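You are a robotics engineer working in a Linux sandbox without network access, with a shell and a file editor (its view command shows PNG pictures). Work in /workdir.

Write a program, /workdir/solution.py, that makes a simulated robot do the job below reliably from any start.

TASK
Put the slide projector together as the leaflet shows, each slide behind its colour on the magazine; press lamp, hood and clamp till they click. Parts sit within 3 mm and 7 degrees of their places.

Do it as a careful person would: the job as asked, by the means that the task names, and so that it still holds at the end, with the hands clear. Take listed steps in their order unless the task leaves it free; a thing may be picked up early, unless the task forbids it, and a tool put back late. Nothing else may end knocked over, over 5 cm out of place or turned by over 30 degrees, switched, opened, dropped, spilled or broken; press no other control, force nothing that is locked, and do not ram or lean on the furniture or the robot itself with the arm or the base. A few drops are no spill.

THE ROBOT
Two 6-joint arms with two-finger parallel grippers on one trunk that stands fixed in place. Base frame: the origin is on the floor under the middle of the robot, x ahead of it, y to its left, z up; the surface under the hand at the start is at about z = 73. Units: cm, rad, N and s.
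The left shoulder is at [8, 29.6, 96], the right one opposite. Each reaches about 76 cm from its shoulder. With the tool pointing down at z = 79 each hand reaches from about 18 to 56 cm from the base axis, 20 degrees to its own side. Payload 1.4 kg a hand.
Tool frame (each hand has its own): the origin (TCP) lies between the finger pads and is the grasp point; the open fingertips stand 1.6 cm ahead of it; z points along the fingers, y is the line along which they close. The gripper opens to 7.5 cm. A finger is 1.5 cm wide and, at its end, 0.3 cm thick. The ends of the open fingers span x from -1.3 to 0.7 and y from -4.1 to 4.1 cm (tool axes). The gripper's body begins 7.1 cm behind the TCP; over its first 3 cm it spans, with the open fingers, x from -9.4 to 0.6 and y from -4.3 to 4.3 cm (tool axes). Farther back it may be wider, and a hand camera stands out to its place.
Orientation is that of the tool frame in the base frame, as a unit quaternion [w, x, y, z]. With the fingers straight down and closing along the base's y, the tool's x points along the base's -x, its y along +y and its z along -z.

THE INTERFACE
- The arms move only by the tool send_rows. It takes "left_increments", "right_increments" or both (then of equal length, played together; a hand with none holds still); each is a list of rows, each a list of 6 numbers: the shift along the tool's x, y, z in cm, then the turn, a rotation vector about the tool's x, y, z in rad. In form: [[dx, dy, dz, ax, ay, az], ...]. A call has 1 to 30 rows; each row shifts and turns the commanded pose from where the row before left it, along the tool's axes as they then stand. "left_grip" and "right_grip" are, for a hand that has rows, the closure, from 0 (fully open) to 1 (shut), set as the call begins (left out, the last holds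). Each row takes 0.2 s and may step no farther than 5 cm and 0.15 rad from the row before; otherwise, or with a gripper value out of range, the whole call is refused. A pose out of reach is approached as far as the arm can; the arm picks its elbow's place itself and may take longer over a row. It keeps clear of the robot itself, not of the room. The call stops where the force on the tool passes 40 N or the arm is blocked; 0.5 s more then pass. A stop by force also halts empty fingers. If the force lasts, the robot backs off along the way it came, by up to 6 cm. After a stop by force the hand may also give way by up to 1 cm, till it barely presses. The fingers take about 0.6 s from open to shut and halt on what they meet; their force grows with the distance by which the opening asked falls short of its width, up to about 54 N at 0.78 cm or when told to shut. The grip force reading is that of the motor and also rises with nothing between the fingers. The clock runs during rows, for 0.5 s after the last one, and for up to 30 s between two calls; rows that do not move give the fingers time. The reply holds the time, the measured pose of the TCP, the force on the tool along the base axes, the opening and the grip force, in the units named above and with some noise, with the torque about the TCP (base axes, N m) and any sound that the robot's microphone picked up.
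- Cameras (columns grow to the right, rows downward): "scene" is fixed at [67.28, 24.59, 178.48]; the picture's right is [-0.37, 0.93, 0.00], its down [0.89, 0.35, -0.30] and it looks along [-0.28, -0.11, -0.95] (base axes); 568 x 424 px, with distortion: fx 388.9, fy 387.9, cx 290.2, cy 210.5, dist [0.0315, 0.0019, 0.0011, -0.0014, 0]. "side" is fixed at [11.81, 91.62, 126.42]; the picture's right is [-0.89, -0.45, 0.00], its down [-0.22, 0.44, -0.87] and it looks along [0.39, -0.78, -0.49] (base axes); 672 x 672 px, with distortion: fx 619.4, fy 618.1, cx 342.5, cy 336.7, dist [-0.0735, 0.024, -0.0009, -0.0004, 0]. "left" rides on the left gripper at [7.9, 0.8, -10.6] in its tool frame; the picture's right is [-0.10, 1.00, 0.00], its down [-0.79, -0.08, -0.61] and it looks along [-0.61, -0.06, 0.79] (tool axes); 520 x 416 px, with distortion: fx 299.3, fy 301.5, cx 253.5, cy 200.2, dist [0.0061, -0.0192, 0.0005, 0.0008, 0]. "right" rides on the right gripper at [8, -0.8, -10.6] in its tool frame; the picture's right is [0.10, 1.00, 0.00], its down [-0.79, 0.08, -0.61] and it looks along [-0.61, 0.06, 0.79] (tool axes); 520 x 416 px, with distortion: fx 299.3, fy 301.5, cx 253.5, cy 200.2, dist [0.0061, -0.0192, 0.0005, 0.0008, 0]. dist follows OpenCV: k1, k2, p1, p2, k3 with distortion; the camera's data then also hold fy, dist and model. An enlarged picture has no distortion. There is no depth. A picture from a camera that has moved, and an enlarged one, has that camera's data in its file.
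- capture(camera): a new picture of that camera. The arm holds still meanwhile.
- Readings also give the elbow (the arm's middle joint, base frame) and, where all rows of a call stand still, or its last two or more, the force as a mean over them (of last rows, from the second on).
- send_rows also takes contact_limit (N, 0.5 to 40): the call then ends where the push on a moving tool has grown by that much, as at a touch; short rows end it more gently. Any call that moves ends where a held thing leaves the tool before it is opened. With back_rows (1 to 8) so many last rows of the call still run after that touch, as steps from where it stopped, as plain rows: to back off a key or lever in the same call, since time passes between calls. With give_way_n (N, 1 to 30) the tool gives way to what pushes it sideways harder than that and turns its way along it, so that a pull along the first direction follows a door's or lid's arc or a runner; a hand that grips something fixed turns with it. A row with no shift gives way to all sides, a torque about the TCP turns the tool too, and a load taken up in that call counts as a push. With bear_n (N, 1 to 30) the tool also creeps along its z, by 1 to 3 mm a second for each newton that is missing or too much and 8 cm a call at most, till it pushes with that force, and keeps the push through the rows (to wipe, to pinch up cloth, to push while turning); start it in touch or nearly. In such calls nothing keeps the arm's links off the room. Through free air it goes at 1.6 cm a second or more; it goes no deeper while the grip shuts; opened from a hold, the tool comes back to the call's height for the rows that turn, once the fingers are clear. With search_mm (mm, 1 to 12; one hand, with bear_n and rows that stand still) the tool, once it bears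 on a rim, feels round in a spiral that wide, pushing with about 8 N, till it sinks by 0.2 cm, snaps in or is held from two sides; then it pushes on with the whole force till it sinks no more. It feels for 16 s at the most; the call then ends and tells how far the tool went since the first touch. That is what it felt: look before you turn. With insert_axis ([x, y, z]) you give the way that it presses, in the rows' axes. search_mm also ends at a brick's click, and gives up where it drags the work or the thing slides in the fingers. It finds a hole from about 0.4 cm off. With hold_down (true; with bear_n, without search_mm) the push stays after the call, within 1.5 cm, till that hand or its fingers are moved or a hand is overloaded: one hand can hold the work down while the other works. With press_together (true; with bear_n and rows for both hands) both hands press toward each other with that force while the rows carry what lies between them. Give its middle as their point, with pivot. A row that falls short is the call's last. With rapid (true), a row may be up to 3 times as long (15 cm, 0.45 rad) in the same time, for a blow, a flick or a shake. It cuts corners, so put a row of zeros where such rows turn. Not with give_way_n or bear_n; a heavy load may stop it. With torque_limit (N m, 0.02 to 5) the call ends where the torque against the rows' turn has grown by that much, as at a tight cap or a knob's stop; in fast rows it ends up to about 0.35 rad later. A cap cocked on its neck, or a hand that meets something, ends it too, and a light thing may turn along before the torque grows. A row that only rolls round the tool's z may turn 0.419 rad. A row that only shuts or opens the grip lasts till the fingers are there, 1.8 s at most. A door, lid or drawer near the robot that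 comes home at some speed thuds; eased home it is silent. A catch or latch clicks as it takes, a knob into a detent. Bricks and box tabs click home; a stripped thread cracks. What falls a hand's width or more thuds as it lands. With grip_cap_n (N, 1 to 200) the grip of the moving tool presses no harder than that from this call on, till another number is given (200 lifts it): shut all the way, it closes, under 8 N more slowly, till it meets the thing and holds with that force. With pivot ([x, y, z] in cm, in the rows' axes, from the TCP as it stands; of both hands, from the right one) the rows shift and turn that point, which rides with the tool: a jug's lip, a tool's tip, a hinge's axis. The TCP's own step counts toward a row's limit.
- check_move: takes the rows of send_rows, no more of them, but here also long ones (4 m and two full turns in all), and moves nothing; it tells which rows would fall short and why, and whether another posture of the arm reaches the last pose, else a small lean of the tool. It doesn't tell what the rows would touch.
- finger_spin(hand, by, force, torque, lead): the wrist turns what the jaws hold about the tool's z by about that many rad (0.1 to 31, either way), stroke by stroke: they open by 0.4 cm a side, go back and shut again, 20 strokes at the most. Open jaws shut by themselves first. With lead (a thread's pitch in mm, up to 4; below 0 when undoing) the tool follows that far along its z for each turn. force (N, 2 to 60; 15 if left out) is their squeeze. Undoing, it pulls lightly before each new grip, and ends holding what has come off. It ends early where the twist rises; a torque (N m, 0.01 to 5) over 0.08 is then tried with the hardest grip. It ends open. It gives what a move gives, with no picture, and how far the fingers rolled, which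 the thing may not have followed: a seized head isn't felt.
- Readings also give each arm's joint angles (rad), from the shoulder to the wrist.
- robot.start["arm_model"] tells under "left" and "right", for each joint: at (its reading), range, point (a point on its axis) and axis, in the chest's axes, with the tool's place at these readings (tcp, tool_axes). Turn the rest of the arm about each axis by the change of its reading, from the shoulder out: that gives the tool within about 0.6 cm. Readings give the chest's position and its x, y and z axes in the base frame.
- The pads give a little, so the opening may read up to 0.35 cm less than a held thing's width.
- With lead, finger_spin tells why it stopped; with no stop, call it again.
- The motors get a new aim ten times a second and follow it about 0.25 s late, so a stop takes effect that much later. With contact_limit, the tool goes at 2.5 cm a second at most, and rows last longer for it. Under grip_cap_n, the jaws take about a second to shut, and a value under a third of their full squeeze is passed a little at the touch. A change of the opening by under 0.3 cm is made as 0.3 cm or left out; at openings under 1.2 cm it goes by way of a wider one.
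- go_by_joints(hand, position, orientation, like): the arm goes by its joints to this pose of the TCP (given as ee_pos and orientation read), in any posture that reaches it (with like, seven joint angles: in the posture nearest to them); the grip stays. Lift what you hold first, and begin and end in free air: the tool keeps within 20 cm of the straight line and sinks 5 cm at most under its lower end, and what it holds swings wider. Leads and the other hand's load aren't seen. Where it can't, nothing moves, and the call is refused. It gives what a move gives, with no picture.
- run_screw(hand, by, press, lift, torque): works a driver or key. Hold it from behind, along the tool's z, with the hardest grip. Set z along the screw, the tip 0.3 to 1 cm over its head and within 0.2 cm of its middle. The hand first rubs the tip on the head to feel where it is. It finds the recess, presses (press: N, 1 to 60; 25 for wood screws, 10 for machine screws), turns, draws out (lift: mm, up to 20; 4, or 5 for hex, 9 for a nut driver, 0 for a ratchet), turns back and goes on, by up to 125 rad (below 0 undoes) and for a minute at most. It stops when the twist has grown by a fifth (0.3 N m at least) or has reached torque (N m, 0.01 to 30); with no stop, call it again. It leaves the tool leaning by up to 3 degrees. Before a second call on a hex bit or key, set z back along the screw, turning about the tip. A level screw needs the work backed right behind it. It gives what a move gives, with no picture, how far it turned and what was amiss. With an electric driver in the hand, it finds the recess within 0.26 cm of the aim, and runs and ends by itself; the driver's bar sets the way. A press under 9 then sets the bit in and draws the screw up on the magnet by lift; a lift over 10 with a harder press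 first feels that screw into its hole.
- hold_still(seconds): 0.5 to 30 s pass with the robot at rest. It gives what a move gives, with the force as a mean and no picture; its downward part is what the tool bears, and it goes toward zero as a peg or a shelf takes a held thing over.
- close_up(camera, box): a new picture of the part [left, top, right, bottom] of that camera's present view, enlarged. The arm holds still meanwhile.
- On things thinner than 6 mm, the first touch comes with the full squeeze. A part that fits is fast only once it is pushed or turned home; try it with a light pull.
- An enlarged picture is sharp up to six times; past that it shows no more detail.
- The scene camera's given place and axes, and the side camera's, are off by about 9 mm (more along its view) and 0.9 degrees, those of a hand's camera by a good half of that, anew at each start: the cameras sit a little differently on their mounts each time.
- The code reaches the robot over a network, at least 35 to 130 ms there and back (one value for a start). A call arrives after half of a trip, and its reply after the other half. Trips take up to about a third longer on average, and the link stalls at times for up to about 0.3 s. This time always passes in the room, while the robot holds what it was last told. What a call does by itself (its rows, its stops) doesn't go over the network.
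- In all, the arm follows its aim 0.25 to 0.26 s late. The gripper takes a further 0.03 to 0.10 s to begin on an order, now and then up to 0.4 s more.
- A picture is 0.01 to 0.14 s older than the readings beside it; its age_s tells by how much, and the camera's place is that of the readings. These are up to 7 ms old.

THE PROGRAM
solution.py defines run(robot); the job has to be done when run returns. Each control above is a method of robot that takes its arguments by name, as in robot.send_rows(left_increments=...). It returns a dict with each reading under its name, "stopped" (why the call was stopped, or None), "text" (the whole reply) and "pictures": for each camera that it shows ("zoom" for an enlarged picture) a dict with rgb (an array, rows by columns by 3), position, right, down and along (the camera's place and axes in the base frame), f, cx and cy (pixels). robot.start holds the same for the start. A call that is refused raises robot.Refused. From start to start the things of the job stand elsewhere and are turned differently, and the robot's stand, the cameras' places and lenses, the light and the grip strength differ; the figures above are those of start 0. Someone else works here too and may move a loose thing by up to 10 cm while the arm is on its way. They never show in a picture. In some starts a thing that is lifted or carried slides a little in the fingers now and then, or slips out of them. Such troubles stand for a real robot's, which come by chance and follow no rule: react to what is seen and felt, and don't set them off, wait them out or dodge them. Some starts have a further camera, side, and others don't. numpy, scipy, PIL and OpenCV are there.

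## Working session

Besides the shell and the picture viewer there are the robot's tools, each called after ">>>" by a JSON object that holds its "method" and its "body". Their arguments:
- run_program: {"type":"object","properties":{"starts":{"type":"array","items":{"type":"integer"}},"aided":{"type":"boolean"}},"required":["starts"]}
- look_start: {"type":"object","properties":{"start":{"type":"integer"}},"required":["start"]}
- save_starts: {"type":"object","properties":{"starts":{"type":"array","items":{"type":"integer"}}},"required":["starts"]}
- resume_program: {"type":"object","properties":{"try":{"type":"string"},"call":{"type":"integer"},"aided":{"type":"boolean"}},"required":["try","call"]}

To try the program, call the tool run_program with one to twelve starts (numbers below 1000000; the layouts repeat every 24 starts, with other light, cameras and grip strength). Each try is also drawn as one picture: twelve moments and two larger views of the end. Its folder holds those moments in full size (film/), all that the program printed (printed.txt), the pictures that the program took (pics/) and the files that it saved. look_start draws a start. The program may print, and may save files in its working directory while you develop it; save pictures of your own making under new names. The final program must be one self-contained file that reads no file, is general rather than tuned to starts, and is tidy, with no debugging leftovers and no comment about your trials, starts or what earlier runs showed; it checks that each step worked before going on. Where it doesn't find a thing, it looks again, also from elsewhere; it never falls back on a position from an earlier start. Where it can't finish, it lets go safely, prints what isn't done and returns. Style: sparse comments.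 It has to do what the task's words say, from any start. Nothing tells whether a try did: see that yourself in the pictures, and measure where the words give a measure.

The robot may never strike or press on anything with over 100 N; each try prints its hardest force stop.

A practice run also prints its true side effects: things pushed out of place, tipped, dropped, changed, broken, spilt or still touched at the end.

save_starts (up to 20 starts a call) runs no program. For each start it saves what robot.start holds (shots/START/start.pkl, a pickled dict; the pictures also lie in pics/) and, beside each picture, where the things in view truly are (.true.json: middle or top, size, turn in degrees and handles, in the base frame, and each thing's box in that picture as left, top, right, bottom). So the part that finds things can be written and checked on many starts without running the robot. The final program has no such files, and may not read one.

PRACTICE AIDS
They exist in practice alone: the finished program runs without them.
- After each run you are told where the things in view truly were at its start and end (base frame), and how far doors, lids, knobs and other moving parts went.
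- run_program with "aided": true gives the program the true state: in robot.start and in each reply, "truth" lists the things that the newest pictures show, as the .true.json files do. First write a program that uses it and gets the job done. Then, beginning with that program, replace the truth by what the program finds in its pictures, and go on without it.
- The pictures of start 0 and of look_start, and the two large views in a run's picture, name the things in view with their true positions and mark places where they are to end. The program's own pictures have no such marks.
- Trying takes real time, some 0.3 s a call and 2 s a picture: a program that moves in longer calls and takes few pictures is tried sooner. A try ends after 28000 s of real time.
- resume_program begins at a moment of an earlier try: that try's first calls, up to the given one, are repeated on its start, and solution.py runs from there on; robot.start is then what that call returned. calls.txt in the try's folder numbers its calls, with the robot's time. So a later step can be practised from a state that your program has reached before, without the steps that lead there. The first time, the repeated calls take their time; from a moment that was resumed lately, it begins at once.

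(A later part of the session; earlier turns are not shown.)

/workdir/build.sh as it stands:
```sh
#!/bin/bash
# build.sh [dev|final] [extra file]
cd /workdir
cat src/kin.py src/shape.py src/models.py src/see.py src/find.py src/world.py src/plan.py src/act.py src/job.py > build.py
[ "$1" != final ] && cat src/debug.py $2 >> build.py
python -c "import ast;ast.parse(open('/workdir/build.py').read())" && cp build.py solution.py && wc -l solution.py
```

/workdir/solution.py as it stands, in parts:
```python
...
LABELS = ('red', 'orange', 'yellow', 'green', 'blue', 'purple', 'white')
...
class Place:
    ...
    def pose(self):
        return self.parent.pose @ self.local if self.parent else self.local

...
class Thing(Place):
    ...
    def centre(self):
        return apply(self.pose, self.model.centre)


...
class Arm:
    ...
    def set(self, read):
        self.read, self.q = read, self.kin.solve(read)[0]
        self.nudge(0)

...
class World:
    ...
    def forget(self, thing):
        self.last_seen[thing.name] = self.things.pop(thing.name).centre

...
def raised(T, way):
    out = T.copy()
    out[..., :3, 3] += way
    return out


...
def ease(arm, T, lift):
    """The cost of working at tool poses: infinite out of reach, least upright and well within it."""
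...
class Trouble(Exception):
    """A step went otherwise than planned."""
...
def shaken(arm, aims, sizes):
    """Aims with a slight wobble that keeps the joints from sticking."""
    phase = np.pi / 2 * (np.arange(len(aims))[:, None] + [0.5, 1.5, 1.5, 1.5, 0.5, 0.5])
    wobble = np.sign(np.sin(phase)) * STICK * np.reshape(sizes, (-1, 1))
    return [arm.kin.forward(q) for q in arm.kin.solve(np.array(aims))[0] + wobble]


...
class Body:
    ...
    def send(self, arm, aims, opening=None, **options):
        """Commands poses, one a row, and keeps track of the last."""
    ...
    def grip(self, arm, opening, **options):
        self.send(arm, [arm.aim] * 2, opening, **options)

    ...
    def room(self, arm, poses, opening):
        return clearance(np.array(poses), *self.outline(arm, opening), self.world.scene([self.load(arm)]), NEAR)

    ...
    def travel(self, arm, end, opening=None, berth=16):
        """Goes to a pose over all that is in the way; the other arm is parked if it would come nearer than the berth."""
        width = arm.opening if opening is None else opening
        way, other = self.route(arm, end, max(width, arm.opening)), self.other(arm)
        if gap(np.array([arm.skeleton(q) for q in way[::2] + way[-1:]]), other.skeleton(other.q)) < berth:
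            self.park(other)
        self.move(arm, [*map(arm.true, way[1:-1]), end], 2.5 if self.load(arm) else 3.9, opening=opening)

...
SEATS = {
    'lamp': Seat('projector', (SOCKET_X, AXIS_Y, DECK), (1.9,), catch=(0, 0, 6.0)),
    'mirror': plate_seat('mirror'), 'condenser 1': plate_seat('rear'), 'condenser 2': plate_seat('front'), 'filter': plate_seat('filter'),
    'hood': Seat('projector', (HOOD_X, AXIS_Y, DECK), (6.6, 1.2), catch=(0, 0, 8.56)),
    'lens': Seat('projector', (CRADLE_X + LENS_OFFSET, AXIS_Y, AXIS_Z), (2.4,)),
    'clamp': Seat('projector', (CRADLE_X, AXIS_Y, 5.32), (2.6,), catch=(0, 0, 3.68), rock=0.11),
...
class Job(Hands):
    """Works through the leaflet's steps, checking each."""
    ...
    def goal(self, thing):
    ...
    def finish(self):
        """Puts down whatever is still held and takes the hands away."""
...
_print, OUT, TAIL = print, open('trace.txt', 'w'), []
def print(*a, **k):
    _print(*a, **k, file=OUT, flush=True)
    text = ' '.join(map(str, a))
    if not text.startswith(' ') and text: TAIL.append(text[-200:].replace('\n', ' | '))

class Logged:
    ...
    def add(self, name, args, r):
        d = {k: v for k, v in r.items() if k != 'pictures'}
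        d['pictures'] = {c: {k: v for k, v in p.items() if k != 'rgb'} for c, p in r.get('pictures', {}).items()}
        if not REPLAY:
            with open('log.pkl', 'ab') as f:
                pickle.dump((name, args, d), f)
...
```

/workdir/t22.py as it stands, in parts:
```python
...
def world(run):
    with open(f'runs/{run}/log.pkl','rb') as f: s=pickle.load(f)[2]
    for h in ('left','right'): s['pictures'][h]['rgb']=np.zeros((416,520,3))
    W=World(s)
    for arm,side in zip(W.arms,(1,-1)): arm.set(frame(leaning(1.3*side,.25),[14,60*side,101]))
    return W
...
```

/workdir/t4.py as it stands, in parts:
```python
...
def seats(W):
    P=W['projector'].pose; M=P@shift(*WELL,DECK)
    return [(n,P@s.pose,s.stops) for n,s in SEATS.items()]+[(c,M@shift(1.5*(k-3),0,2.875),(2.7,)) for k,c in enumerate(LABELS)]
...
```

```bash
cd /workdir && export OMP_NUM_THREADS=1 OPENBLAS_NUM_THREADS=1
(B=22,5 nohup python t53.py $(seq 200 259) > v/o1.txt 2>&1 &) ; (B=6,7,13,14,20,23,2,8,12 nohup python t53.py $(seq 300 369) > v/o2.txt 2>&1 &) ; cat src/act.py
```

```text
SIGHT = np.radians(29)
SAFE, CEILING = 1.4, TOP + 10.5
STICK = np.array([3.5, 6, -8, 4, 2.5, 2.5]) / 1000
PADS = (0, 0, 0.7)
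STIFFNESS = np.array([80, 80, 80, 20, 10, 10]) * 100.0


class Trouble(Exception):
    """A step went otherwise than planned."""


class NoWay(Trouble):
    """An arm cannot get to a pose."""


class Misfit(Trouble):
    """A hand, or a part as it is held, does not get past something."""


class Shifted(Trouble):
    """A part has been seen elsewhere than the plan took it to be."""


class Missed(Trouble):
    """A view taken for another purpose does not show a thing where it should."""

    def __init__(self, thing):
        super().__init__(f'the {thing.name} is not where it was')
        self.thing = thing


class Lost(Missed):
    """A thing that was looked for is not there."""


class Stuck(Exception):
    """The job cannot go on."""


def between(A, B, share):
    return frame(A[:3, :3] @ rot(rotvec(A[:3, :3].T @ B[:3, :3]), share), A[:3, 3] + share * (B[:3, 3] - A[:3, 3]))


def apart(A, B):
    d = difference(A, B)
    return np.linalg.norm(d[:3]), np.linalg.norm(d[3:])


def paced(poses, speed):
    """Evenly spaced poses along a chain, closer at both ends."""
    lengths = np.array([max(d, 28 * a) for d, a in map(apart, poses, poses[1:])]) + 1e-6
    marks, total = np.concatenate([[0], np.cumsum(lengths)]), lengths.sum()
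    out, at = [], 0.0
    while at < total - 1e-9:
        at = min(at + min(speed, 0.8 + 0.5 * at, 0.5 + 0.4 * (total - at)), total)
        k = min(np.searchsorted(marks, at), len(lengths)) - 1
        out.append(between(poses[k], poses[k + 1], (at - marks[k]) / lengths[k]))
    return out


def shaken(arm, aims, sizes):
    """Aims with a slight wobble that keeps the joints from sticking."""
    phase = np.pi / 2 * (np.arange(len(aims))[:, None] + [0.5, 1.5, 1.5, 1.5, 0.5, 0.5])
    wobble = np.sign(np.sin(phase)) * STICK * np.reshape(sizes, (-1, 1))
    return [arm.kin.forward(q) for q in arm.kin.solve(np.array(aims))[0] + wobble]


def bent(arm, reading, force, point=PADS):
    """Where a force on a point of the tool takes the soft joints."""
    q = arm.kin.solve(reading)[0]
    axes, points, _ = arm.axes(q + arm.error[:6])
    levers = apply(arm.kin.forward(q + arm.error[:6]), point) - points
    return arm.kin.forward(q + np.cross(axes, levers) @ (force @ arm.stand[:3, :3]) / STIFFNESS)


def pushing(arm, T, force, point=PADS):
    """The aim that makes a tool which is held at a pose push with a given force."""
    return bent(arm, arm.reading(T), force, point)


def aimed(arm, point, yaw, zenith, distance, pan):
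    """A tool pose whose camera sees a point ahead of the fingers, off to one side if it is panned."""
    R = leaning(yaw + pan, zenith - SIGHT + abs(pan) / 4)
    return frame(R, point - R @ arm.mount[:3, 3] - distance * leaning(yaw, zenith)[:, 2])


def within_reach(arm, T):
    for _ in range(4):
        q, spare, _ = arm.solve(T)
        if spare < 0.5:
            T = raised(T, (0.55 - spare) * 1.2 * unit(arm.kin.base - apply(T, arm.kin.wrist)) * [1, 1, 0])
    return np.clip(arm.solve(T)[0], arm.kin.range[:, 0] + 0.03, arm.kin.range[:, 1] - 0.03)


def gap(A, B):
    return np.linalg.norm(A.reshape(-1, 1, 3) - B.reshape(-1, 3), axis=-1).min()


class Body:
    """Moves the arms clear of all that is known, and looks through the cameras."""

    def __init__(self, robot):
        self.robot, self.world = robot, World(robot.start)
        self.arms, self.clicks, self.barred = self.world.arms, 0, []

    def call(self, name, **arguments):
        try:
            reply = getattr(self.robot, name)(**arguments)
        except self.robot.Refused as refusal:
            raise Trouble(f'a move was refused: {refusal}') from refusal
        for arm in self.arms:
            self.world.follow(arm, arm.take(reply))
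        self.clicks += bool(re.search(r'heard:.*(snap|click)', reply['text']))
        return reply

    def send(self, arm, aims, opening=None, **options):
        """Commands poses, one a row, and keeps track of the last."""
        if opening is not None:
            options[arm.side + '_grip'] = float(np.clip(1 - opening / 7.5, 0, 1))
        for k in range(0, len(aims), 30):
            chain = [arm.aim, *aims[k:k + 30]]
            rows = [[*S[:3, 3].tolist(), *rotvec(S).tolist()] for S in (inv(A) @ B for A, B in zip(chain, chain[1:]))]
            reply = self.call('send_rows', **{arm.side + '_increments': rows}, **options)
            arm.aim, stopped, short = chain[-1], reply['stopped'], 'out of reach' in reply['text']
            if stopped or short:
                arm.aim, arm.rests = arm.read, 0
            if (load := self.load(arm)) and opening is None and arm.opening < 0.6 * arm.width:
                self.world.forget(load)
                raise Trouble(f'the {load.name} slipped out of the fingers')
            if stopped:
                raise Trouble(f'the {arm.side} arm was stopped: {stopped}')
            if short:
                self.barred.append(aims[-1][:3, 3])
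                raise NoWay(f'the {arm.side} arm fell short')

    def grip(self, arm, opening, **options):
        self.send(arm, [arm.aim] * 2, opening, **options)

    def move(self, arm, poses, speed=1.5, steady=False, lag=3.0, **options):
        """Moves through free air; a steady move ends in a dying wobble, and learns how far the tool rests off its aim, up to lag."""
        aims = paced([arm.aim, *map(arm.reading, poses)], speed)
        if steady:
            aims += shaken(arm, aims[-1:] * 13, [*np.linspace(1.9, 0.7, 12), 0])
        self.send(arm, aims, **options)
        off = np.inf if steady and np.linalg.norm(arm.force) > 8.5 else apart(arm.aim, arm.read)[0]
        if steady and off < lag:
            arm.rests = 1 + arm.rests * (off < 0.6)
            arm.aim = between(arm.aim, arm.read, max(1 / arm.rests, 0.3))
        elif off > 2.0:
            self.relax(arm)
            arm.aim, arm.rests = arm.read, 0
            raise Misfit(f'the {arm.side} arm was held up')

    def feel(self, arm, T):
        """Moves slowly, wobbling, toward a pose that may lie beyond a touch."""
        aims = paced([arm.aim, arm.reading(T)], 0.18)
        self.send(arm, shaken(arm, aims + aims[-1:] * 4, [1.1] * len(aims) + [1.1, 1.1, 0.8, 0]))

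    def bear(self, arm, T, force):
        """Pushes straight down, wobbling, so that a bevel can draw a part in."""
        aims = paced([arm.aim, pushing(arm, T, -force * EZ)], 0.3)
        self.send(arm, shaken(arm, aims + aims[-1:] * 8, [1.3] * (len(aims) + 6) + [0.8, 0]))

    def relax(self, arm):
        self.send(arm, paced([arm.aim, arm.read], 1.5))

    def load(self, arm):
        return next((t for t in self.world.things.values() if t.parent is arm), None)

    def outline(self, arm, opening):
        """Points on a hand and its load, with the room that each needs."""
        load, points, room = self.load(arm), hand_at(opening), np.minimum(ROOM, 0.7)
        skin = apply(load.local, load.model.skin(0.8)) if load else np.zeros((0, 3))
        return np.vstack([points, skin]), np.concatenate([room, np.zeros(len(skin))])

    def room(self, arm, poses, opening):
        return clearance(np.array(poses), *self.outline(arm, opening), self.world.scene([self.load(arm)]), NEAR)

    def clear_above(self, arm, T, opening):
        """Poses from T up to where there is room enough to travel."""
        poses = [arm.true(within_reach(arm, raised(T, h * EZ))) if h else T for h in np.arange(0, 17, 1.5)]
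        low = np.array([apply(P, self.outline(arm, opening)[0])[:, 2].min() for P in poses])
        return poses[:np.argmax(np.minimum(self.room(arm, poses, opening), SAFE + 0.2) + 0.1 * np.minimum(low, CEILING)) + 1]

    def route(self, arm, end, opening):
        """Joint angles along the lowest arch to a pose that leaves room all the way."""
        q0, q1 = arm.q, arm.solve(end)[0]
        count = int(max(np.abs(q1 - q0).max() / 0.08, apart(arm.pose, end)[0] / 2)) + 2
        line = [arm.true(q) for q in np.linspace(q0, q1, count)]
        low, high = sorted((line[0][2, 3], line[-1][2, 3]))
        ends, best = self.room(arm, [line[0], line[-1]], opening), None
        for level in (low, high, *(high + np.array([2, 4, 7, 10, 14, 20]))):
            heights = lambda T: np.arange(T[2, 3], level, 1.5)
            poses = [(line[0], z) for z in heights(line[0])] + [(T, max(T[2, 3], level)) for T in line] + [(line[-1], z) for z in heights(line[-1])[::-1]]
            way = [within_reach(arm, raised(T, (z - T[2, 3]) * EZ)) for T, z in poses]
            room = self.room(arm, [arm.true(q) for q in way], opening)
            short = (np.minimum(SAFE, np.minimum(*[e + 0.3 * np.arange(len(way))[::s] for e, s in zip(ends - 0.25, (1, -1))])) - room).max()
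            if best is None or short < best[0]:
                best = short, way
            if short <= 0:
                break
        if best[0] > SAFE - 0.3:
            raise NoWay(f'the {arm.side} arm has no free way')
        return best[1]

    def other(self, arm):
        return self.arms[arm is self.arms[0]]

    def travel(self, arm, end, opening=None, berth=16):
        """Goes to a pose over all that is in the way; the other arm is parked if it would come nearer than the berth."""
        width = arm.opening if opening is None else opening
        way, other = self.route(arm, end, max(width, arm.opening)), self.other(arm)
        if gap(np.array([arm.skeleton(q) for q in way[::2] + way[-1:]]), other.skeleton(other.q)) < berth:
            self.park(other)
        self.move(arm, [*map(arm.true, way[1:-1]), end], 2.5 if self.load(arm) else 3.9, opening=opening)

    def park(self, arm):
        side = np.sign(arm.kin.base[1])
        T = frame(leaning(0), [42, 33 * side, 90]) if self.load(arm) else frame(leaning(1.3 * side, 0.25), [14, 60 * side, 101])
        if apart(arm.pose, T)[0] > 6:
            self.move(arm, [arm.true(q) for q in self.route(arm, T, arm.opening)[1:]], 3.9)

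    def visit(self, arm, T, cost, berth=16):
        """Takes an empty hand to a vantage; tells whether it got there."""
        with suppress(NoWay):
            if np.isfinite(cost):
                self.travel(arm, T, 7.5, berth)
                return True
        return False

    def zoom(self, camera, corner, size):
        return self.robot.close_up(camera=camera, box=[int(v) for v in (*corner, *(corner + size))])['pictures']['zoom']

    def picture(self, arm, corner, size):
        picture = self.zoom(arm.side, corner, size)
        self.world.follow(arm, pose_of(picture) @ inv(arm.mount))
        return View(picture, arm.camera.pose)

    def look(self, arm, point, radius):
        """A picture by a hand's camera that takes in a ball about a point."""
        lens, Q = arm.lens, apply(inv(arm.camera.pose), point)
        half = lens['size'] / 2 * np.clip(2 * radius * lens['f'] / Q[2] / lens['size'][1], 0.2, 0.8)
        middle = np.clip(Q[:2] / Q[2] * lens['f'] + [lens['cx'], lens['cy']], half, lens['size'] * [1, 0.81] - half)
        return self.picture(arm, middle - half, 2 * half)

    def sees(self, arm, point):
        Q = apply(inv(arm.camera.pose), point)
        return 8 < Q[2] < 70 and abs(Q[0]) < 0.65 * Q[2] and -0.45 < Q[1] / Q[2] < 0.35

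    def vantage(self, arm, point, distances, zeniths, extra, pans=(0,)):
        """The handiest pose from which a hand's camera sees a point, and its cost."""
        yaws = heading(arm, point) + np.radians(np.arange(-90, 91, 15))
        ways = np.array(list(product(yaws, np.radians([*zeniths, 64, 73]), [*distances, 58], pans)))
        T = np.array([aimed(arm, point, *way) for way in ways])
        cost = ease(arm, T, 0) + (np.abs(ways[:, 1:]) > [1.1, 55, 0]) @ [1.5, 1.5, 0.3] + 0.01 * np.linalg.norm(T[:, :3, 3] - arm.pose[:3, 3], axis=1)
        cost += sum(2.0 * (np.linalg.norm(T[:, :3, 3] - P, axis=1) < 8) for P in self.barred)
        k = np.flatnonzero(np.isfinite(cost))
        if len(k):
            cost[k] += np.where(self.room(arm, T[k], 7.5) > SAFE, [extra(apply(P, arm.mount[:3, 3]), P) for P in T[k]], np.inf)
        return T[cost.argmin()], cost.min()

    def go_and_see(self, *wishes):
        """Sends the empty hand with the best vantage there; returns its arm if it arrives."""
        T, cost, arm = min(((*self.vantage(arm, *wishes), arm) for arm in self.arms if not self.load(arm)), key=lambda choice: choice[1])
        return arm if self.visit(arm, T, cost) else None

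    def overview(self):
        """The whole table in one sharp picture from the camera overhead."""
        for arm in self.arms:
            self.park(arm)
        wide = self.robot.capture(camera='scene')['pictures']['scene']
        view = View(wide, self.world.overhead.pose)
        table = np.array([[x, y, TOP + 1] for x in np.arange(24, 86, 2.0) for y in np.arange(-58, 72, 2.0)])
        uv = view.project(table)
        uv = uv[view.holds(uv, 0)]
        size = (view.size * view.f / np.median(view.depth(table)) / 9.5).astype(int)
        spaced = lambda values, k: np.clip(np.linspace(values.min(), values.max() - size[k], int(np.ptp(values) / (size[k] - 3)) + 1), 0, view.size[k] - size[k]).astype(int)
        corners = [(x, y) for y in spaced(uv[:, 1], 1) for x in spaced(uv[(uv[:, 1] >= y) & (uv[:, 1] <= y + size[1]), 0], 0)]
        return Survey(View(stitch(wide, [self.zoom('scene', corner, size) for corner in corners]), view.pose))

    def find_fingers(self, arm):
        """Learns how the camera sits on the hand from the open fingers."""
        world, view = self.world, self.picture(arm, arm.lens['size'] * [0.25, 0.31], 0.48 * arm.lens['size'])
        result = fit(view, finger_model(round(arm.opening, 2)), arm.pose, 2 * world.filter.doubt(world.seen_from(arm.camera, arm)) + BLUR)
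        if result.support > 0.45:
            world.absorb(view, arm.camera, arm, result)
        return result.support > 0.45

    def get_bearings(self, arm):
        """Learns the errors of an arm afresh from views of the projector and of the tray on its side."""
        world = self.world
        world.unlearn(arm)
        known = arm.opening > 7 and self.find_fingers(arm)
        trays = sorted((t for t in world.things.values() if 'tray' in t.name), key=lambda t: reach_to(arm, t.centre))
        for thing, swing in [(world['projector'], 0), (world['projector'], 60), *[(tray, -45) for tray in trays[:1]]]:
            wish = heading(arm, thing.centre) - np.sign(arm.kin.base[1]) * np.radians(swing)
            T, cost = self.vantage(arm, thing.centre, [33], (30, 40, 50), lambda eye, T: 2 * abs(wrap(np.arctan2(-T[1, 0], -T[0, 0]) - wish)))
            if self.visit(arm, T, cost):
                known = known or self.find_fingers(arm)
                if not swing:
                    self.inspect_from_above(thing)
                world.observe(self.look(arm, thing.centre, 16), arm.camera)

    def inspect(self, arm, thing, point=None):
        view = self.look(arm, thing.centre if point is None else point, min(thing.model.radius, 11) + 3.5)
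        return self.world.observe(view, arm.camera, thing)

    def inspect_from_above(self, thing):
        wide = View(self.robot.start['pictures']['scene'], self.world.overhead.pose)
        size = wide.size * 30 * wide.f / wide.depth(thing.centre) / wide.size[1]
        corner = np.clip(wide.project(thing.centre) - size / 2, 0, wide.size - size)
        return self.world.observe(View(self.zoom('scene', corner, size), wide.pose), self.world.overhead, thing)

    def hidden(self, eye, targets, scene):
        return (cast(eye, unit(targets - eye), scene)[0] < np.linalg.norm(targets - eye, axis=1) - 0.7).mean()

    def views_of(self, thing):
        """Fits of a thing: from where the hands are, from other sides, and from overhead."""
        eyes = []
        for arm in sorted(self.arms, key=lambda arm: np.linalg.norm(arm.pose[:3, 3] - thing.centre)):
            if self.sees(arm, thing.centre):
                eyes.append(arm.camera.pose[:3, 3])
                yield self.inspect(arm, thing)
        for _ in range(3):
            targets, scene = apply(thing.pose, thing.model.skin(2.0)), self.world.scene([thing])
            cost = lambda eye, T: 3 * self.hidden(eye, targets, scene) + sum(max(unit(eye - thing.centre) @ unit(e - thing.centre), 0) ** 6 for e in eyes)
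            if arm := self.go_and_see(thing.centre, (22, 32, 45), (20, 35, 50), cost):
                eyes.append(arm.camera.pose[:3, 3])
                yield self.inspect(arm, thing)
        yield self.inspect_from_above(thing)

    def search(self, name, spots=()):
        """Looks for a thing with the hands' cameras: where it was last seen, and then at some spots."""
        hint = self.world.last_seen.get(name, np.array([50, 0, TOP]))
        for point in [np.array([*hint[:2], TOP])] * 2 + sorted(spots, key=lambda P: np.linalg.norm(P - hint)):
            fresh = lambda eye, T: 2 * (gap(eye, np.array([arm.camera.pose[:3, 3] for arm in self.arms])) < 15)
            if arm := self.go_and_see(point, (30, 38), (10, 25, 40), fresh):
                view = self.look(arm, point, 16)
                self.world.observe(view, arm.camera)
                survey = Survey(view)
                for model, pose in self.world.scene(hands=True):
                    if not any(model is MODELS[tray] for tray in ('optics tray', 'slide tray')):
                        survey.take(model, pose, 0 if model is MODELS['projector'] else -1)
                if self.world.discover(survey, arm.camera, name, 0.45):
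                    return True
        return False
```

```bash
cd /workdir && cat src/world.py
```

```text
class Filter:
    """One Kalman filter for the errors of the arms and cameras and for the poses of all that stands free."""

    def __init__(self):
        self.cov, self.blocks = np.zeros((0, 0)), {}

    def reset(self, owner, cov):
        if owner not in self.blocks:
            self.blocks[owner] = slice(len(self.cov), len(self.cov) + len(cov))
            self.cov = np.pad(self.cov, (0, len(cov)))
        k = self.blocks[owner]
        self.cov[k], self.cov[:, k] = 0, 0
        self.cov[k, k] = cov

    def loosen(self, owner, cov, keep=1.0):
        k = self.blocks[owner]
        self.cov[k] *= np.reshape(keep, (-1, 1))
        self.cov[:, k] *= keep
        self.cov[k, k] += cov

    def rows(self, terms):
        H = np.zeros((6, len(self.cov)))
        for owner, J in terms:
            H[:, self.blocks[owner]] += J
        return H

    def doubt(self, terms):
        H = self.rows(terms)
        return H @ self.cov @ H.T

    def tie(self, owner, terms, cov):
        """Lets an owner's error be the given sum of other errors, plus some of its own."""
        self.reset(owner, cov)
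        H, k = self.rows(terms), self.blocks[owner]
        across = H @ self.cov
        self.cov[k] += across
        self.cov[:, k] += across.T
        self.cov[k, k] += across @ H.T

    def update(self, terms, info, vector, noise):
        H = self.rows(terms)
        gain = self.cov @ H.T @ np.linalg.inv(np.eye(6) + info @ (H @ self.cov @ H.T + noise))
        self.cov -= gain @ info @ H @ self.cov
        self.cov = (self.cov + self.cov.T) / 2
        step = gain @ vector
        for owner, k in self.blocks.items():
            owner.nudge(step[k])


def both(T):
    return np.kron(np.eye(2), T[:3, :3])


class Place:
    """An estimated pose, free or riding on a parent."""

    def __init__(self, local, parent=None):
        self.local, self.parent, self.surprises = local, parent, 0.0

    @property
    def pose(self):
        return self.parent.pose @ self.local if self.parent else self.local

    def nudge(self, delta):
        self.local = moved(self.local, delta)

    def terms(self, point):
        """How each estimated error moves a point that rides on this place."""
        own = carry(self.pose[:3, 3], point)
        return [(self, own @ both(self.parent.pose)), *self.parent.terms(point)] if self.parent else [(self, own)]


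class Thing(Place):
    def __init__(self, name, pose):
        super().__init__(pose)
        self.name, self.kind = name, name.rstrip(' 12')
        self.model, self.seen = MODELS[self.kind], 0

    @property
    def centre(self):
        return apply(self.pose, self.model.centre)


def pose_of(picture):
    return frame(Rot.from_matrix(np.stack([picture[k] for k in ('right', 'down', 'along')], 1)).as_matrix(), picture['position'])


class Arm:
    """Where a hand truly is, from its readings and the estimated errors of its joints and its mounting."""

    DOUBT = np.concatenate([np.full(6, 0.04), np.full(3, 0.5), np.full(3, 0.014), np.full(6, 0.005), np.full(6, 0.003)]) ** 2
    MASSES = np.array([0, 0.7, 0.7, 0.4, 0.4, 0.7]) * 0.098

    def __init__(self, side, start):
        self.side, self.kin = side, Kinematics(start['arm_model'][side], np.array(start['chest position']))
        self.error = np.zeros(len(self.DOUBT))
        self.set(self.take(start))
        picture = start['pictures'][side]
        self.lens = {k: picture[k] for k in ('f', 'cx', 'cy')} | {'size': np.array(picture['rgb'].shape[1::-1])}
        self.mount = inv(self.read) @ pose_of(picture)
        self.camera = Place(self.mount, self)
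        self.aim, self.rests, self.width = self.read, 3, 0.0

    def take(self, reply):
        w, x, y, z = reply[self.side + '_orientation']
        self.opening, self.squeeze = reply[self.side + '_opening'], reply[self.side + '_grasp_force']
        self.force = np.array(reply[self.side + '_wrist_force'])
        return frame(Rot.from_quat([x, y, z, w]).as_matrix(), reply[self.side + '_ee_pos'])

    def set(self, read):
        self.read, self.q = read, self.kin.solve(read)[0]
        self.nudge(0)

    def axes(self, q):
        """The joints' axes, points on them, and the torque of the arm's weight on each."""
        links = [np.eye(4), *self.kin.chain(q)]
        axes = np.array([T[:3, :3] @ a for T, a in zip(links, self.kin.axis)])
        points = np.array([apply(T, p) for T, p in zip(links, self.kin.point)])
        weights = np.array([apply(T, p) for T, p in zip(links[1:], self.kin.point[[1, 2, 3, 4, 5, 5]])])
        torque = [np.cross(weights[j:] - points[j], -EZ).T @ self.MASSES[j:] @ axes[j] for j in range(6)]
        return axes, points, np.array(torque)

    def skeleton(self, q):
        joints, T = self.axes(q)[1], self.kin.forward(q)
        hand = apply(T, [(0, 0, 0), (0, 0, 4), (7, 0, -11), (-6, 0, -8), (-4.4, 0, -15)])
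        return np.vstack([np.linspace(joints[2], joints[3], 4), joints[4], hand])

    def hides(self, eye, thing):
        return thing.parent is self or np.linalg.norm(np.cross(self.skeleton(self.q) - eye, unit(thing.centre - eye)), axis=1).min() < 7

    def offsets(self, q):
        return self.error[:6] + self.error[12:18] * self.axes(q)[2] + self.error[18:]

    def nudge(self, delta):
        self.error = self.error + delta
        self.stand = moved(shift(self.kin.base), self.error[6:12]) @ shift(-self.kin.base)
        self.pose = self.stand @ self.kin.forward(self.q + self.offsets(self.q)) @ inv(self.kin.forward(self.q)) @ self.read

    def terms(self, point):
        axes, points, torque = self.axes(self.q + self.error[:6])
        J = np.vstack([np.cross(axes, point - points).T, axes.T])
        return [(self, np.hstack([J, carry(self.kin.base, point), J * torque, J]))]

    def solve(self, T):
        """Joint readings for true poses, the reach left over and the distance from the joint stops."""
        q, spare, _ = self.kin.solve(inv(self.stand) @ T)
        q = q - self.error[:6]
        return q, spare, np.minimum(q - self.kin.range[:, 0], self.kin.range[:, 1] - q).min(-1)

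    def true(self, q):
        return self.stand @ self.kin.forward(q + self.error[:6])

    def reading(self, T):
        q = self.solve(T)[0]
        return self.kin.forward(q + self.error[:6] - self.offsets(q))


FLAT = spread([0, 0, 0.03], [0.1, 0.1, 0])
BLUR = spread(0.02, 0.1)


def blur(eye, thing):
    """What a fit leaves open: distance and angles of small things, and the place in its own plane of a held plate seen edge-on."""
    ray, A = 0.015 * (thing.centre - eye) / thing.model.radius, both(thing.pose)
    edge_on = thing.kind in PLATES and isinstance(thing.parent, Arm) and abs(unit(ray) @ thing.pose[:3, 0]) < 0.2
    return BLUR + np.pad(np.outer(ray, ray), (0, 3)) + spread(0, 1.5 / thing.model.radius) + edge_on * A @ spread([0, 3, 3], [60, 0, 0]) @ A.T


def in_range(P):
    return 15 < P[0] < 105 and abs(P[1]) < 80


class World:
    """What is known about the arms, the cameras and the things on the table."""

    def __init__(self, start):
        self.filter, self.things, self.last_seen, self.handled = Filter(), {}, {}, set()
        self.arms = [Arm(side, start) for side in ('left', 'right')]
        for arm in self.arms:
            self.unlearn(arm)
        self.overhead = Place(pose_of(start['pictures']['scene']))
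        A = both(self.overhead.pose)
        self.filter.reset(self.overhead, A @ spread([0.4, 0.4, 1.3], 0.6) @ A.T)
        self.outline, self.looks, self.missed, self.refuted = np.zeros((0, 3)), 0, [], []

    def __getitem__(self, name):
        return self.things[name]

    def unlearn(self, arm):
        arm.nudge(-arm.error)
        arm.camera.local, arm.camera.surprises = arm.mount, 0.0
        self.filter.reset(arm, np.diag(arm.DOUBT))
        self.filter.reset(arm.camera, spread(0.45, 0.4))

    def scene(self, without=(), hands=False):
        out = [(t.model, t.pose) for t in self.things.values() if t not in without] + [(BEAM, np.eye(4))]
        return out + [(finger_model(round(arm.opening, 2)), arm.pose) for arm in self.arms if hands]

    def riders(self, place):
        return [r for t in self.things.values() if t.parent is place for r in (t, *self.riders(t))]

    def follow(self, arm, read):
        """Takes a new reading; the play in the joints is drawn anew as they turn."""
        before = arm.q
        arm.set(read)
        keep = np.ones(len(arm.DOUBT))
        keep[18:] = np.exp(-(np.abs(arm.q - before) + 0.3 * np.abs(arm.q - before).max()) / 0.3)
        self.filter.loosen(arm, np.diag(arm.DOUBT * (1 - keep ** 2)), keep)
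        arm.nudge(arm.error * (keep - 1))

    def level(self, P):
        """The height of what lies under points: the table, a tray or the projector's deck."""
        height = np.zeros(np.shape(P)[:-1])
        for name, half, top in (('optics tray', (10.7, 15), BOARD), ('slide tray', (10.7, 15), BOARD), ('projector', (13.5, 8.8), DECK)):
            if name in self.things:
                height = np.maximum(height, top * (np.abs(apply(inv(self[name].pose), P)[..., :2]) < half).all(-1))
        return TOP + height

    def seen_from(self, camera, place):
        point = place.pose[:3, 3]
        return place.terms(point) + [(owner, -J) for owner, J in camera.terms(point)]

    def absorb(self, view, camera, place, result, noise=BLUR):
        """Takes a fit into the filter; it must have been made with the camera's present pose."""
        seen, cov = inv(camera.pose) @ result.pose, self.filter.cov
        for _ in range(1 + 2 * (np.abs(difference(result.pose, place.pose)).max() > 0.5)):
            self.filter.cov = cov.copy()
            vector = result.info @ difference(camera.pose @ seen, place.pose) + result.pull
            self.filter.update(self.seen_from(camera, place), result.info, vector, noise)
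        view.pose = camera.pose

    def measure(self, view, camera, thing, extra=0, start=None):
        """Fits a thing near where it is believed to be."""
        cov, riders = 2.5 * self.filter.doubt(self.seen_from(camera, thing)) + spread(0.08, 0.4) + extra, self.riders(thing)
        return fit(view, thing.model, thing.pose, cov, self.scene([thing, *riders], True), [(t.model, inv(thing.pose) @ t.pose) for t in riders], start)

    def upset(self, thing):
        """How a thing may have moved unseen: slid in the fingers, been pushed along the table, or knocked."""
        if isinstance(thing.parent, Arm):
            point, cov = np.array([0, 0, 0.7]), spread([0.5, 0.03, 0.5], [1.5, 10, 1.5])
        else:
            point = apply(thing.local, thing.model.centre)
            cov = spread([3.5, 3.5, 0.01], [0.05, 0.05, 10]) if thing.model.radius > 10 else spread([0.8, 0.8, 0.4], 12)
        lever = carry(point, thing.local[:3, 3])
        return lever @ cov @ lever.T

    def confirm(self, view, camera, thing, suspect=False):
        """Measures a thing, also farther off where it fits badly or is suspect, and learns from a good fit."""
        result = self.measure(view, camera, thing)
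        if result.count > 40 and not result.good:
            result = max(result, self.measure(view, camera, thing, start=result.pose), key=lambda f: f.merit)
        among_likes, wide = thing.kind in PLATES and isinstance(thing.parent, Thing) and not result.false, self.upset(thing)
        if thing.model.radius > 10 and result.count > 300:
            camera.surprises = 0.8 * camera.surprises + (not result.good or result.cost > 10)
        jumped = result.good and result.cost > 10 and thing.parent is None
        if jumped and not suspect and thing.model.radius > 10 and result.count < 200:
            return result
        if (suspect and not among_likes) or (result.count > 150 and not result.good and thing.parent is None):
            A = both(thing.parent.pose) if thing.parent else np.eye(6) * (1 if suspect or thing.model.radius < 10 else 0.25)
            other = self.measure(view, camera, thing, A @ wide @ A.T)
            least = result.support + (0.1 if result.good else 0.05 if result.fair else -0.02)
            if isinstance(thing.parent, Thing):
                least = max(result.support + 0.12, 0.55 - 0.12 * result.false) if other.count > 100 and self.oddness(thing.name, other.pose) < 1 else 1
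            if other.good and other.support > least:
                result, jumped = other, True
        if jumped:
            self.filter.loosen(thing, wide)
        if result.good or (result.fair and suspect):
            self.absorb(view, camera, thing, result, blur(view.eye, thing))
            thing.seen = self.looks
        elif result.count > 150 and result.support < (0.31 if result.count > 300 else 0.22) and thing.model.radius > 5:
            self.missed.append(thing)
        return result

    def observe(self, view, camera, focus=None):
        """Learns from all that a view shows, the large things first; returns the fit of the thing in focus."""
        self.looks, self.missed = self.looks + 1, []
        loose = [t for t in self.things.values() if t is not focus and t.name != 'leaflet' and (t.parent is None or t.model.radius > 5)]
        near = [t for t in loose if view.depth(t.centre) > 3 and view.holds(view.project(t.centre), -t.model.radius * view.f / view.depth(t.centre))]
        counts = {t: len(Edges(view, t.model, t.pose, self.scene([t], True), 8).index) for t in near}
        for thing in sorted(near, key=lambda t: -counts[t] * t.model.radius ** 0.5):
            if counts[thing] >= 20:
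                self.confirm(view, camera, thing)
        return self.confirm(view, camera, focus, True) if focus else None

    def put(self, name, pose, cov, parent=None):
        thing = self.things.setdefault(name, Thing(name, pose))
        thing.parent, thing.local = parent, inv(parent.pose) @ pose if parent else pose
        A = both(inv(parent.pose)) if parent else np.eye(6)
        self.filter.reset(thing, A @ cov @ A.T)
        return thing

    def forget(self, thing):
        self.last_seen[thing.name] = self.things.pop(thing.name).centre

    def hand_over(self, thing, parent, cov):
        """Lets a thing ride on another parent, or on none, from where it now is."""
        pose = thing.pose
        terms = thing.terms(pose[:3, 3]) + [(o, -J) for o, J in (parent.terms(pose[:3, 3]) if parent else [])]
        A = both(inv(parent.pose)) if parent else np.eye(6)
        own = sum(J for o, J in terms if o is thing)
        cov = cov + self.filter.doubt([(thing, own)])
        self.filter.tie(thing, [(o, A @ J) for o, J in terms if o is not thing], A @ cov @ A.T)
        thing.parent, thing.local = parent, inv(parent.pose) @ pose if parent else pose

    def adopt(self, view, camera, name, result):
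        """Starts a thing anew from a fit; large things lie flat on the table."""
        T, model = result.pose, MODELS[name.rstrip(' 12')]
        if model.radius > 10:
            flat = frame(rot(EZ, np.arctan2(T[1, 0], T[0, 0])), T[:3, 3] + (T[:3, 3] - view.eye) * (TOP - T[2, 3]) / (T[2, 3] - view.eye[2]))
            thing = self.put(name, flat, FLAT + spread([5, 5, 0], [0, 0, 10]))
        else:
            lever = carry(apply(T, model.centre), T[:3, 3])
            thing = self.put(name, T, lever @ spread([3, 3, 0.35], [5, 5, 15]) @ lever.T)
        self.absorb(view, camera, thing, result, BLUR if model.radius > 10 and name != 'leaflet' else 9 * BLUR + spread(0.3, 1) * (name == 'leaflet'))
        return thing

    def oddness(self, name, T):
        """How much speaks against a pose: another thing is there, it was not there before, it leans or has toppled, or it is on the dark projector."""
        model = MODELS[kind := name.rstrip(' 12')]
        centre, core = apply(T, model.centre), apply(T, 0.3 * model.centre + 0.7 * model.skin(0.8))
        others = [t for t in self.things.values() if t.name != name and model.radius < 10]
        shared = max([(t.model.distance(apply(inv(t.pose), core + 0.6 * EZ * (t.model.radius > 10))) < 0.12).mean() for t in others], default=0)
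        refuted = sum(n == name and np.linalg.norm(P - centre) < 1.5 for n, P in self.refuted)
        fallen = sum([name != 'projector' and self.on_deck(centre), kind == 'magazine' and T[2, 2] < 0]) * (0.15 if name in self.handled else 0.4)
        return (shared > 0.35) + 0.15 * refuted + 0.1 * (kind in PLATES and 0.3 < abs(T[2, 0]) < 0.9) + fallen

    def on_deck(self, P):
        return self.level(P) > TOP + BOARD

    def discover(self, survey, camera, name, least=0.3):
        """Looks for a thing all over a view, and starts it anew where it is found."""
        kind, thing = name.rstrip(' 12'), self.things.get(name)
        scene = self.scene([thing, *self.riders(thing)] if thing else [], True)
        if MODELS[kind].radius > 10:
            found = survey.find(kind, scene, allowed=in_range, count=2)
        else:
            over_deck = lambda P: self.on_deck(P + (survey.view.eye - P) * (DECK + 1) / (survey.view.eye[2] - TOP))
            found = survey.find(kind, scene, self.level, lambda P: in_range(P) and not over_deck(P), 4)
            found += survey.find(kind, scene, lambda P: TOP + DECK, over_deck, 2)
        merit, result = max(((f.merit - self.oddness(name, f.pose), f) for f in found), key=lambda pair: pair[0])
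        if merit > least:
            thing = self.adopt(survey.view, camera, name, result)
            survey.take(thing.model, thing.pose)
        return merit > least

    def find_trays(self, survey):
        """Finds the two trays and what stands in their holders."""
        view = survey.view
        first = survey.find('board', self.scene(), allowed=in_range)[0].pose
        second = survey.find('board', self.scene(), allowed=lambda P: in_range(P) and np.linalg.norm(P - first[:3, 3]) > 25)[0].pose
        ways = [[T, T @ turn(EZ, np.pi)] for T in (first, second)]
        holder = lambda T, x: T @ shift(x, HOLDER_Y, BOARD + 2.5)
        colours = lambda T: np.array([[survey.agreement(MODELS[c], holder(T, x)) for c in LABELS] for x, _ in SLIDE_HOLDERS])
        k, slides = max(((k, T) for k in (0, 1) for T in ways[k]), key=lambda way: colours(way[1]).max(1).sum())
        optics = max(ways[1 - k], key=lambda T: sum(survey.check(name, holder(T, x), spread(0.2, 2), self.scene()).merit
                                                    for name, x in (('mirror', -7.5), ('filter', 7.5))))
        for name, T in (('slide tray', inv(view.pose) @ slides), ('optics tray', inv(view.pose) @ optics)):
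            result = survey.check(name, view.pose @ T, spread([0.3, 0.3, 0.7], 1), self.scene())
            if result.merit > 0.3:
                self.adopt(view, self.overhead, name, result)
        held, around = [], self.scene()
        if 'optics tray' in self.things:
            held += [(name, holder(self['optics tray'].pose, x), 'optics tray', 0.15) for name, x in (('mirror', -7.5), ('filter', 7.5))]
        if 'slide tray' in self.things:
            T = self['slide tray'].pose
            held += [(LABELS[c], holder(T, SLIDE_HOLDERS[h][0]), 'slide tray', 0.15) for h, c in zip(*linear_sum_assignment(-colours(T)))]
            held.append(('lens', T @ shift(LENS_REST[0] + LENS_OFFSET, LENS_REST[1], 3.31), 'slide tray', 0.5))
        for name, T, tray, least in held:
            if survey.check(name, T, spread(0.08, 1), around + [(MODELS[n], P) for n, P, _, _ in held if n != name]).merit > least:
                survey.take(self.put(name, T, spread([0.06, 0.06, 0.03], [1.5, 1.5, 1]), self[tray]).model, T)

    def take_stock(self, survey, fitted=()):
        """Checks what is known against a view from overhead, and looks for all that is missing or has moved."""
        view, merits = survey.view, {}
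        self.looks += 1
        for thing in sorted(self.things.values(), key=lambda t: -t.model.radius):
            if thing.model.radius > 10:
                merits[thing.name] = float(thing.name == 'leaflet' or self.confirm(view, self.overhead, thing, True).good)
            elif thing.name not in fitted and not any(arm.hides(view.eye, thing) for arm in self.arms):
                merits[thing.name] = survey.check(thing.kind, thing.pose, spread(0.15, 2), self.scene([thing], True)).merit + 0.2 * bool(thing.parent)
            if 'tray' not in thing.name and merits.get(thing.name, 1) > 0.35:
                survey.take(thing.model, thing.pose, 0 if thing.name == 'projector' else -1)
        if not merits.get('projector'):
            self.discover(survey, self.overhead, 'projector')
        if not any('tray' in name for name in self.things):
            self.find_trays(survey)
        for name in ('leaflet', 'hood', 'magazine', 'lens', 'clamp', 'lamp', 'condenser 1', 'condenser 2', 'mirror', 'filter', *LABELS):
            if name not in self.things or merits.get(name, 1) <= 0.35:
                self.discover(survey, self.overhead, name, 0.45 if name in self.things else 0.3)
        if not len(self.outline):
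            self.outline = view.on_level(survey.outline, TOP)
```

```bash
cd /workdir && cat d1.py; for r in runs/04[79]_* runs/050_*; do grep -B4 'slipped out' $r/trace.txt | grep -E '#|slipped' | sed 's/  */ /g' | cut -c1-110; done | head -70
```

```text
DROP = ['hood', 'magazine']
_deliver = Job.deliver
def deliver(self, thing):
    if thing.name in DROP:
        DROP.remove(thing.name)
        arm, rng = thing.parent, np.random.default_rng(int(self.robot.start['pictures']['scene']['rgb'].sum()))
        goal = self.world['projector'].pose @ self.seats[thing.name].pose
        for k in range(400):
            P = arm.pose[:3, 3] + (goal[:3, 3] - thing.pose[:3, 3]) * [1, 1, 0] * rng.uniform(0, 0.4) + rng.uniform(-6, 6, 3) * [1, 1, 0.5]
            T = frame(rot(EZ, rng.uniform(-2, 2)) @ rot(thing.pose[:3, 0], rng.choice([-1, 1]) * (rng.uniform(1.2, 2.3) if thing.name == 'hood' else 2.3) * (1 - k / 800)) @ arm.pose[:3, :3], P)
            if np.isfinite(ease(arm, T[None], 0)[0]) and self.room(arm, [T], 7.5)[0] > 2:
                with suppress(NoWay):
                    self.travel(arm, T); break
        print('drop', thing.name, thing.centre.round(), thing.pose[2, :3].round(1), LOG.n)
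        self.grip(arm, 7.5); self.send(arm, shaken(arm, [arm.aim] * 8, [8] * 7 + [0])); self.world.forget(thing)
        raise Trouble('dropped')
    return _deliver(self, thing)
Job.deliver = deliver
def go(self):
    self.locate('projector')
    for arm in self.arms:
        self.get_bearings(arm)
    for name in list(DROP):
        self.seats = {name: SEATS[name]}
        try: self.fit_parts()
        except Stuck as e: print(e)
Job.assemble = go
TRIES = 12
 #186 t=392.4 l n=21 [56.03, 28.04, 82.51] F[-1.4, 0.0, -0.5] op=3.73/0.0 
 #187 t=393.8 l n=2 [56.03, 28.05, 82.51] F[0.7, 0.8, 0.8] op=2.98/26.2 
 #188 t=395.2 l n=4 [55.9, 28.06, 84.26] F[-2.4, 0.4, -2.6] op=2.98/26.6 
 #189 t=398.1 l n=8 [55.49, 28.05, 93.85] F[-2.8, 0.4, -1.0] op=0.0/30.8 stopped in row 8 (left hand): the hel
the hood slipped out of the fingers
 #177 t=371.7 l n=21 [44.24, 49.73, 78.73] F[-0.7, 0.3, 0.5] op=1.65/0.1 
 #178 t=373.1 l n=2 [44.35, 49.81, 78.83] F[-0.2, -0.9, -0.5] op=0.7/39.5 
 #179 t=374.6 l n=3 [44.34, 49.84, 80.97] F[-1.0, -1.0, 0.0] op=0.0/41.3 stopped in row 3 (left hand): the hel
the condenser 2 slipped out of the fingers
 #327 t=661.6 r n=20 [47.69, -24.3, 75.9] F[-0.4, 0.6, 0.1] op=6.18/0.0 
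 #328 t=663.2 r n=2 [47.69, -24.28, 75.9] F[-0.6, 0.5, 0.7] op=5.16/26.0 
 #329 t=664.4 r n=3 [47.57, -24.34, 77.75] F[0.2, 0.2, -0.2] op=5.16/25.9 
 #330 t=667.1 r n=8 [47.69, -24.32, 83.2] F[-2.2, 0.3, -0.5] op=0.62/0.1 stopped in row 5 (right hand): the he
the clamp slipped out of the fingers
 #266 t=587.5 l n=23 [54.8, 30.33, 94.36] F[-0.6, -0.5, -0.4] op=0.02/0.1 stopped in row 12 (left hand): the h
the hood slipped out of the fingers
 #473 t=1023.2 r n=21 [43.47, -36.96, 78.38] F[1.4, 0.5, 0.0] op=1.23/0.1 
 #474 t=1024.8 r n=2 [43.45, -36.99, 78.4] F[0.3, -0.2, 0.9] op=0.24/29.3 
 #475 t=1026.0 r n=3 [43.37, -36.96, 80.33] F[-0.1, -0.6, 0.2] op=0.24/29.8 
 #477 t=1027.5 r n=8 [43.32, -36.94, 85.18] F[0.3, -0.4, -1.3] op=0.0/43.7 stopped in row 5 (right hand): the 
the white slipped out of the fingers
 #329 t=744.2 l n=14 [60.47, 11.25, 75.86] F[-1.7, 0.8, -0.6] op=4.65/0.1 
 #330 t=745.9 l n=2 [60.49, 11.27, 75.85] F[0.1, -0.7, 1.1] op=3.65/28.8 
 #331 t=747.3 l n=4 [60.42, 11.27, 77.75] F[-1.9, 1.4, -0.8] op=3.75/0.1 
 #332 t=749.1 l n=8 [60.68, 11.28, 78.43] F[0.2, -0.8, 0.0] op=0.0/0.1 stopped in row 1 (left hand): the held 
the lens slipped out of the fingers
 #334 t=765.6 r n=21 [70.38, -32.67, 76.15] F[2.3, -0.3, -1.2] op=6.19/0.1 
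 #335 t=767.0 r n=2 [70.4, -32.74, 76.08] F[1.4, -0.6, -0.8] op=5.13/25.8 
 #336 t=768.2 r n=3 [70.06, -32.63, 77.3] F[1.3, 0.0, -0.8] op=5.13/27.0 
 #337 t=771.5 r n=9 [69.94, -32.79, 85.84] F[-0.3, 0.1, -2.0] op=0.71/0.1 stopped in row 8 (right hand): the h
the clamp slipped out of the fingers
 #251 t=558.8 l n=21 [61.86, 22.03, 82.85] F[0.1, -0.1, 0.4] op=3.82/0.1 
 #252 t=560.2 l n=2 [61.79, 22.03, 82.94] F[-0.9, 1.0, 0.7] op=2.96/29.7 
 #253 t=561.7 l n=4 [61.52, 22.02, 84.73] F[0.3, -0.2, -2.6] op=2.96/29.2 
 #254 t=564.5 l n=8 [61.77, 22.06, 92.4] F[0.7, 0.8, -0.1] op=0.0/45.9 stopped in row 6 (left hand): the held 
the hood slipped out of the fingers
 #180 t=400.9 l n=21 [39.17, 24.47, 79.73] F[-0.1, -0.5, -0.3] op=1.67/0.0 
 #181 t=402.3 l n=2 [39.2, 24.49, 79.73] F[0.7, 0.6, 0.8] op=0.71/40.3 
 #182 t=403.4 l n=3 [39.01, 24.54, 81.66] F[0.1, 0.8, -1.1] op=0.71/39.7 
 #183 t=405.2 l n=8 [39.09, 24.64, 89.12] F[0.5, -0.2, -1.0] op=0.0/0.1 stopped in row 7 (left hand): the held
the condenser 1 slipped out of the fingers
 #265 t=547.3 r n=21 [57.89, -22.96, 77.98] F[1.0, -0.9, -0.2] op=4.68/0.2 
 #266 t=548.7 r n=2 [57.75, -22.89, 77.76] F[0.3, 0.0, 1.1] op=3.7/31.7 
 #267 t=551.5 r n=4 [57.83, -22.94, 80.43] F[0.8, -0.1, 0.8] op=0.0/28.4 stopped in row 4 (right hand): the he
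the lens slipped out of the fingers
```

```bash
cd /workdir && cat > d2.py <<'EOF'

DROP = [*SEATS, *LABELS[::2]]
_deliver = Job.deliver
def deliver(self, thing):
    if thing.name in DROP:
        DROP.remove(thing.name)
        arm, rng = thing.parent, np.random.default_rng(int(self.robot.start['pictures']['scene']['rgb'].sum()) + len(DROP))
        seat = self.seats[thing.name]; goal = self.world[seat.holder].pose @ seat.pose
        far = rng.random() < 0.35
        for k in range(200):
            T = raised(arm.pose, (goal[:3, 3] - thing.pose[:3, 3]) * [1, 1, 0] * rng.uniform(0, 0.9) * far + rng.uniform(-1, 1, 3) * [0.6, 0.6, 3 + k / 20])
            if np.isfinite(ease(arm, T[None], 0)[0]) and self.room(arm, [T], min(arm.opening + 2, 7.5))[0] > 1.4:
                with suppress(NoWay):
                    self.travel(arm, T); break
        print(' drop', thing.name, thing.centre.round(), thing.pose[2, :3].round(1), LOG.n)
        self.grip(arm, min(arm.opening + 2, 7.5)); self.send(arm, shaken(arm, [arm.aim] * 8, [4] * 7 + [0])); self.world.forget(thing)
        raise Trouble(' dropped')
    return _deliver(self, thing)
Job.deliver = deliver
_fit = Job.fit_parts
GAVE_UP = set()
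def fit_parts(self):
    while True:
        self.done |= GAVE_UP
        try: return _fit(self)
        except Stuck as e:
            name = next(name for name in self.seats if name not in self.done)
            print('GAVE UP', e, LOG.n); GAVE_UP.add(name); self.finish()
            if name == 'magazine': raise
Job.fit_parts = fit_parts
TRIES = 14
_run2 = run
def run(robot):
    global _print
    say, _print = _print, lambda *a, **k: say(*a, **k) if 'file' in k else None
    _run2(robot)
    say(*[t for t in TAIL if t.startswith(('GAVE', 'Traceback', 'cpu')) or 'Error' in t], sep='\n')
EOF
./build.sh dev d2.py; cat v/o1.txt v/o2.txt | wc -l;  cat v/o1.txt v/o2.txt | grep -E '[A-Z]{3}|Error' | cut -c1-200
```

```text
2784 solution.py
1
```

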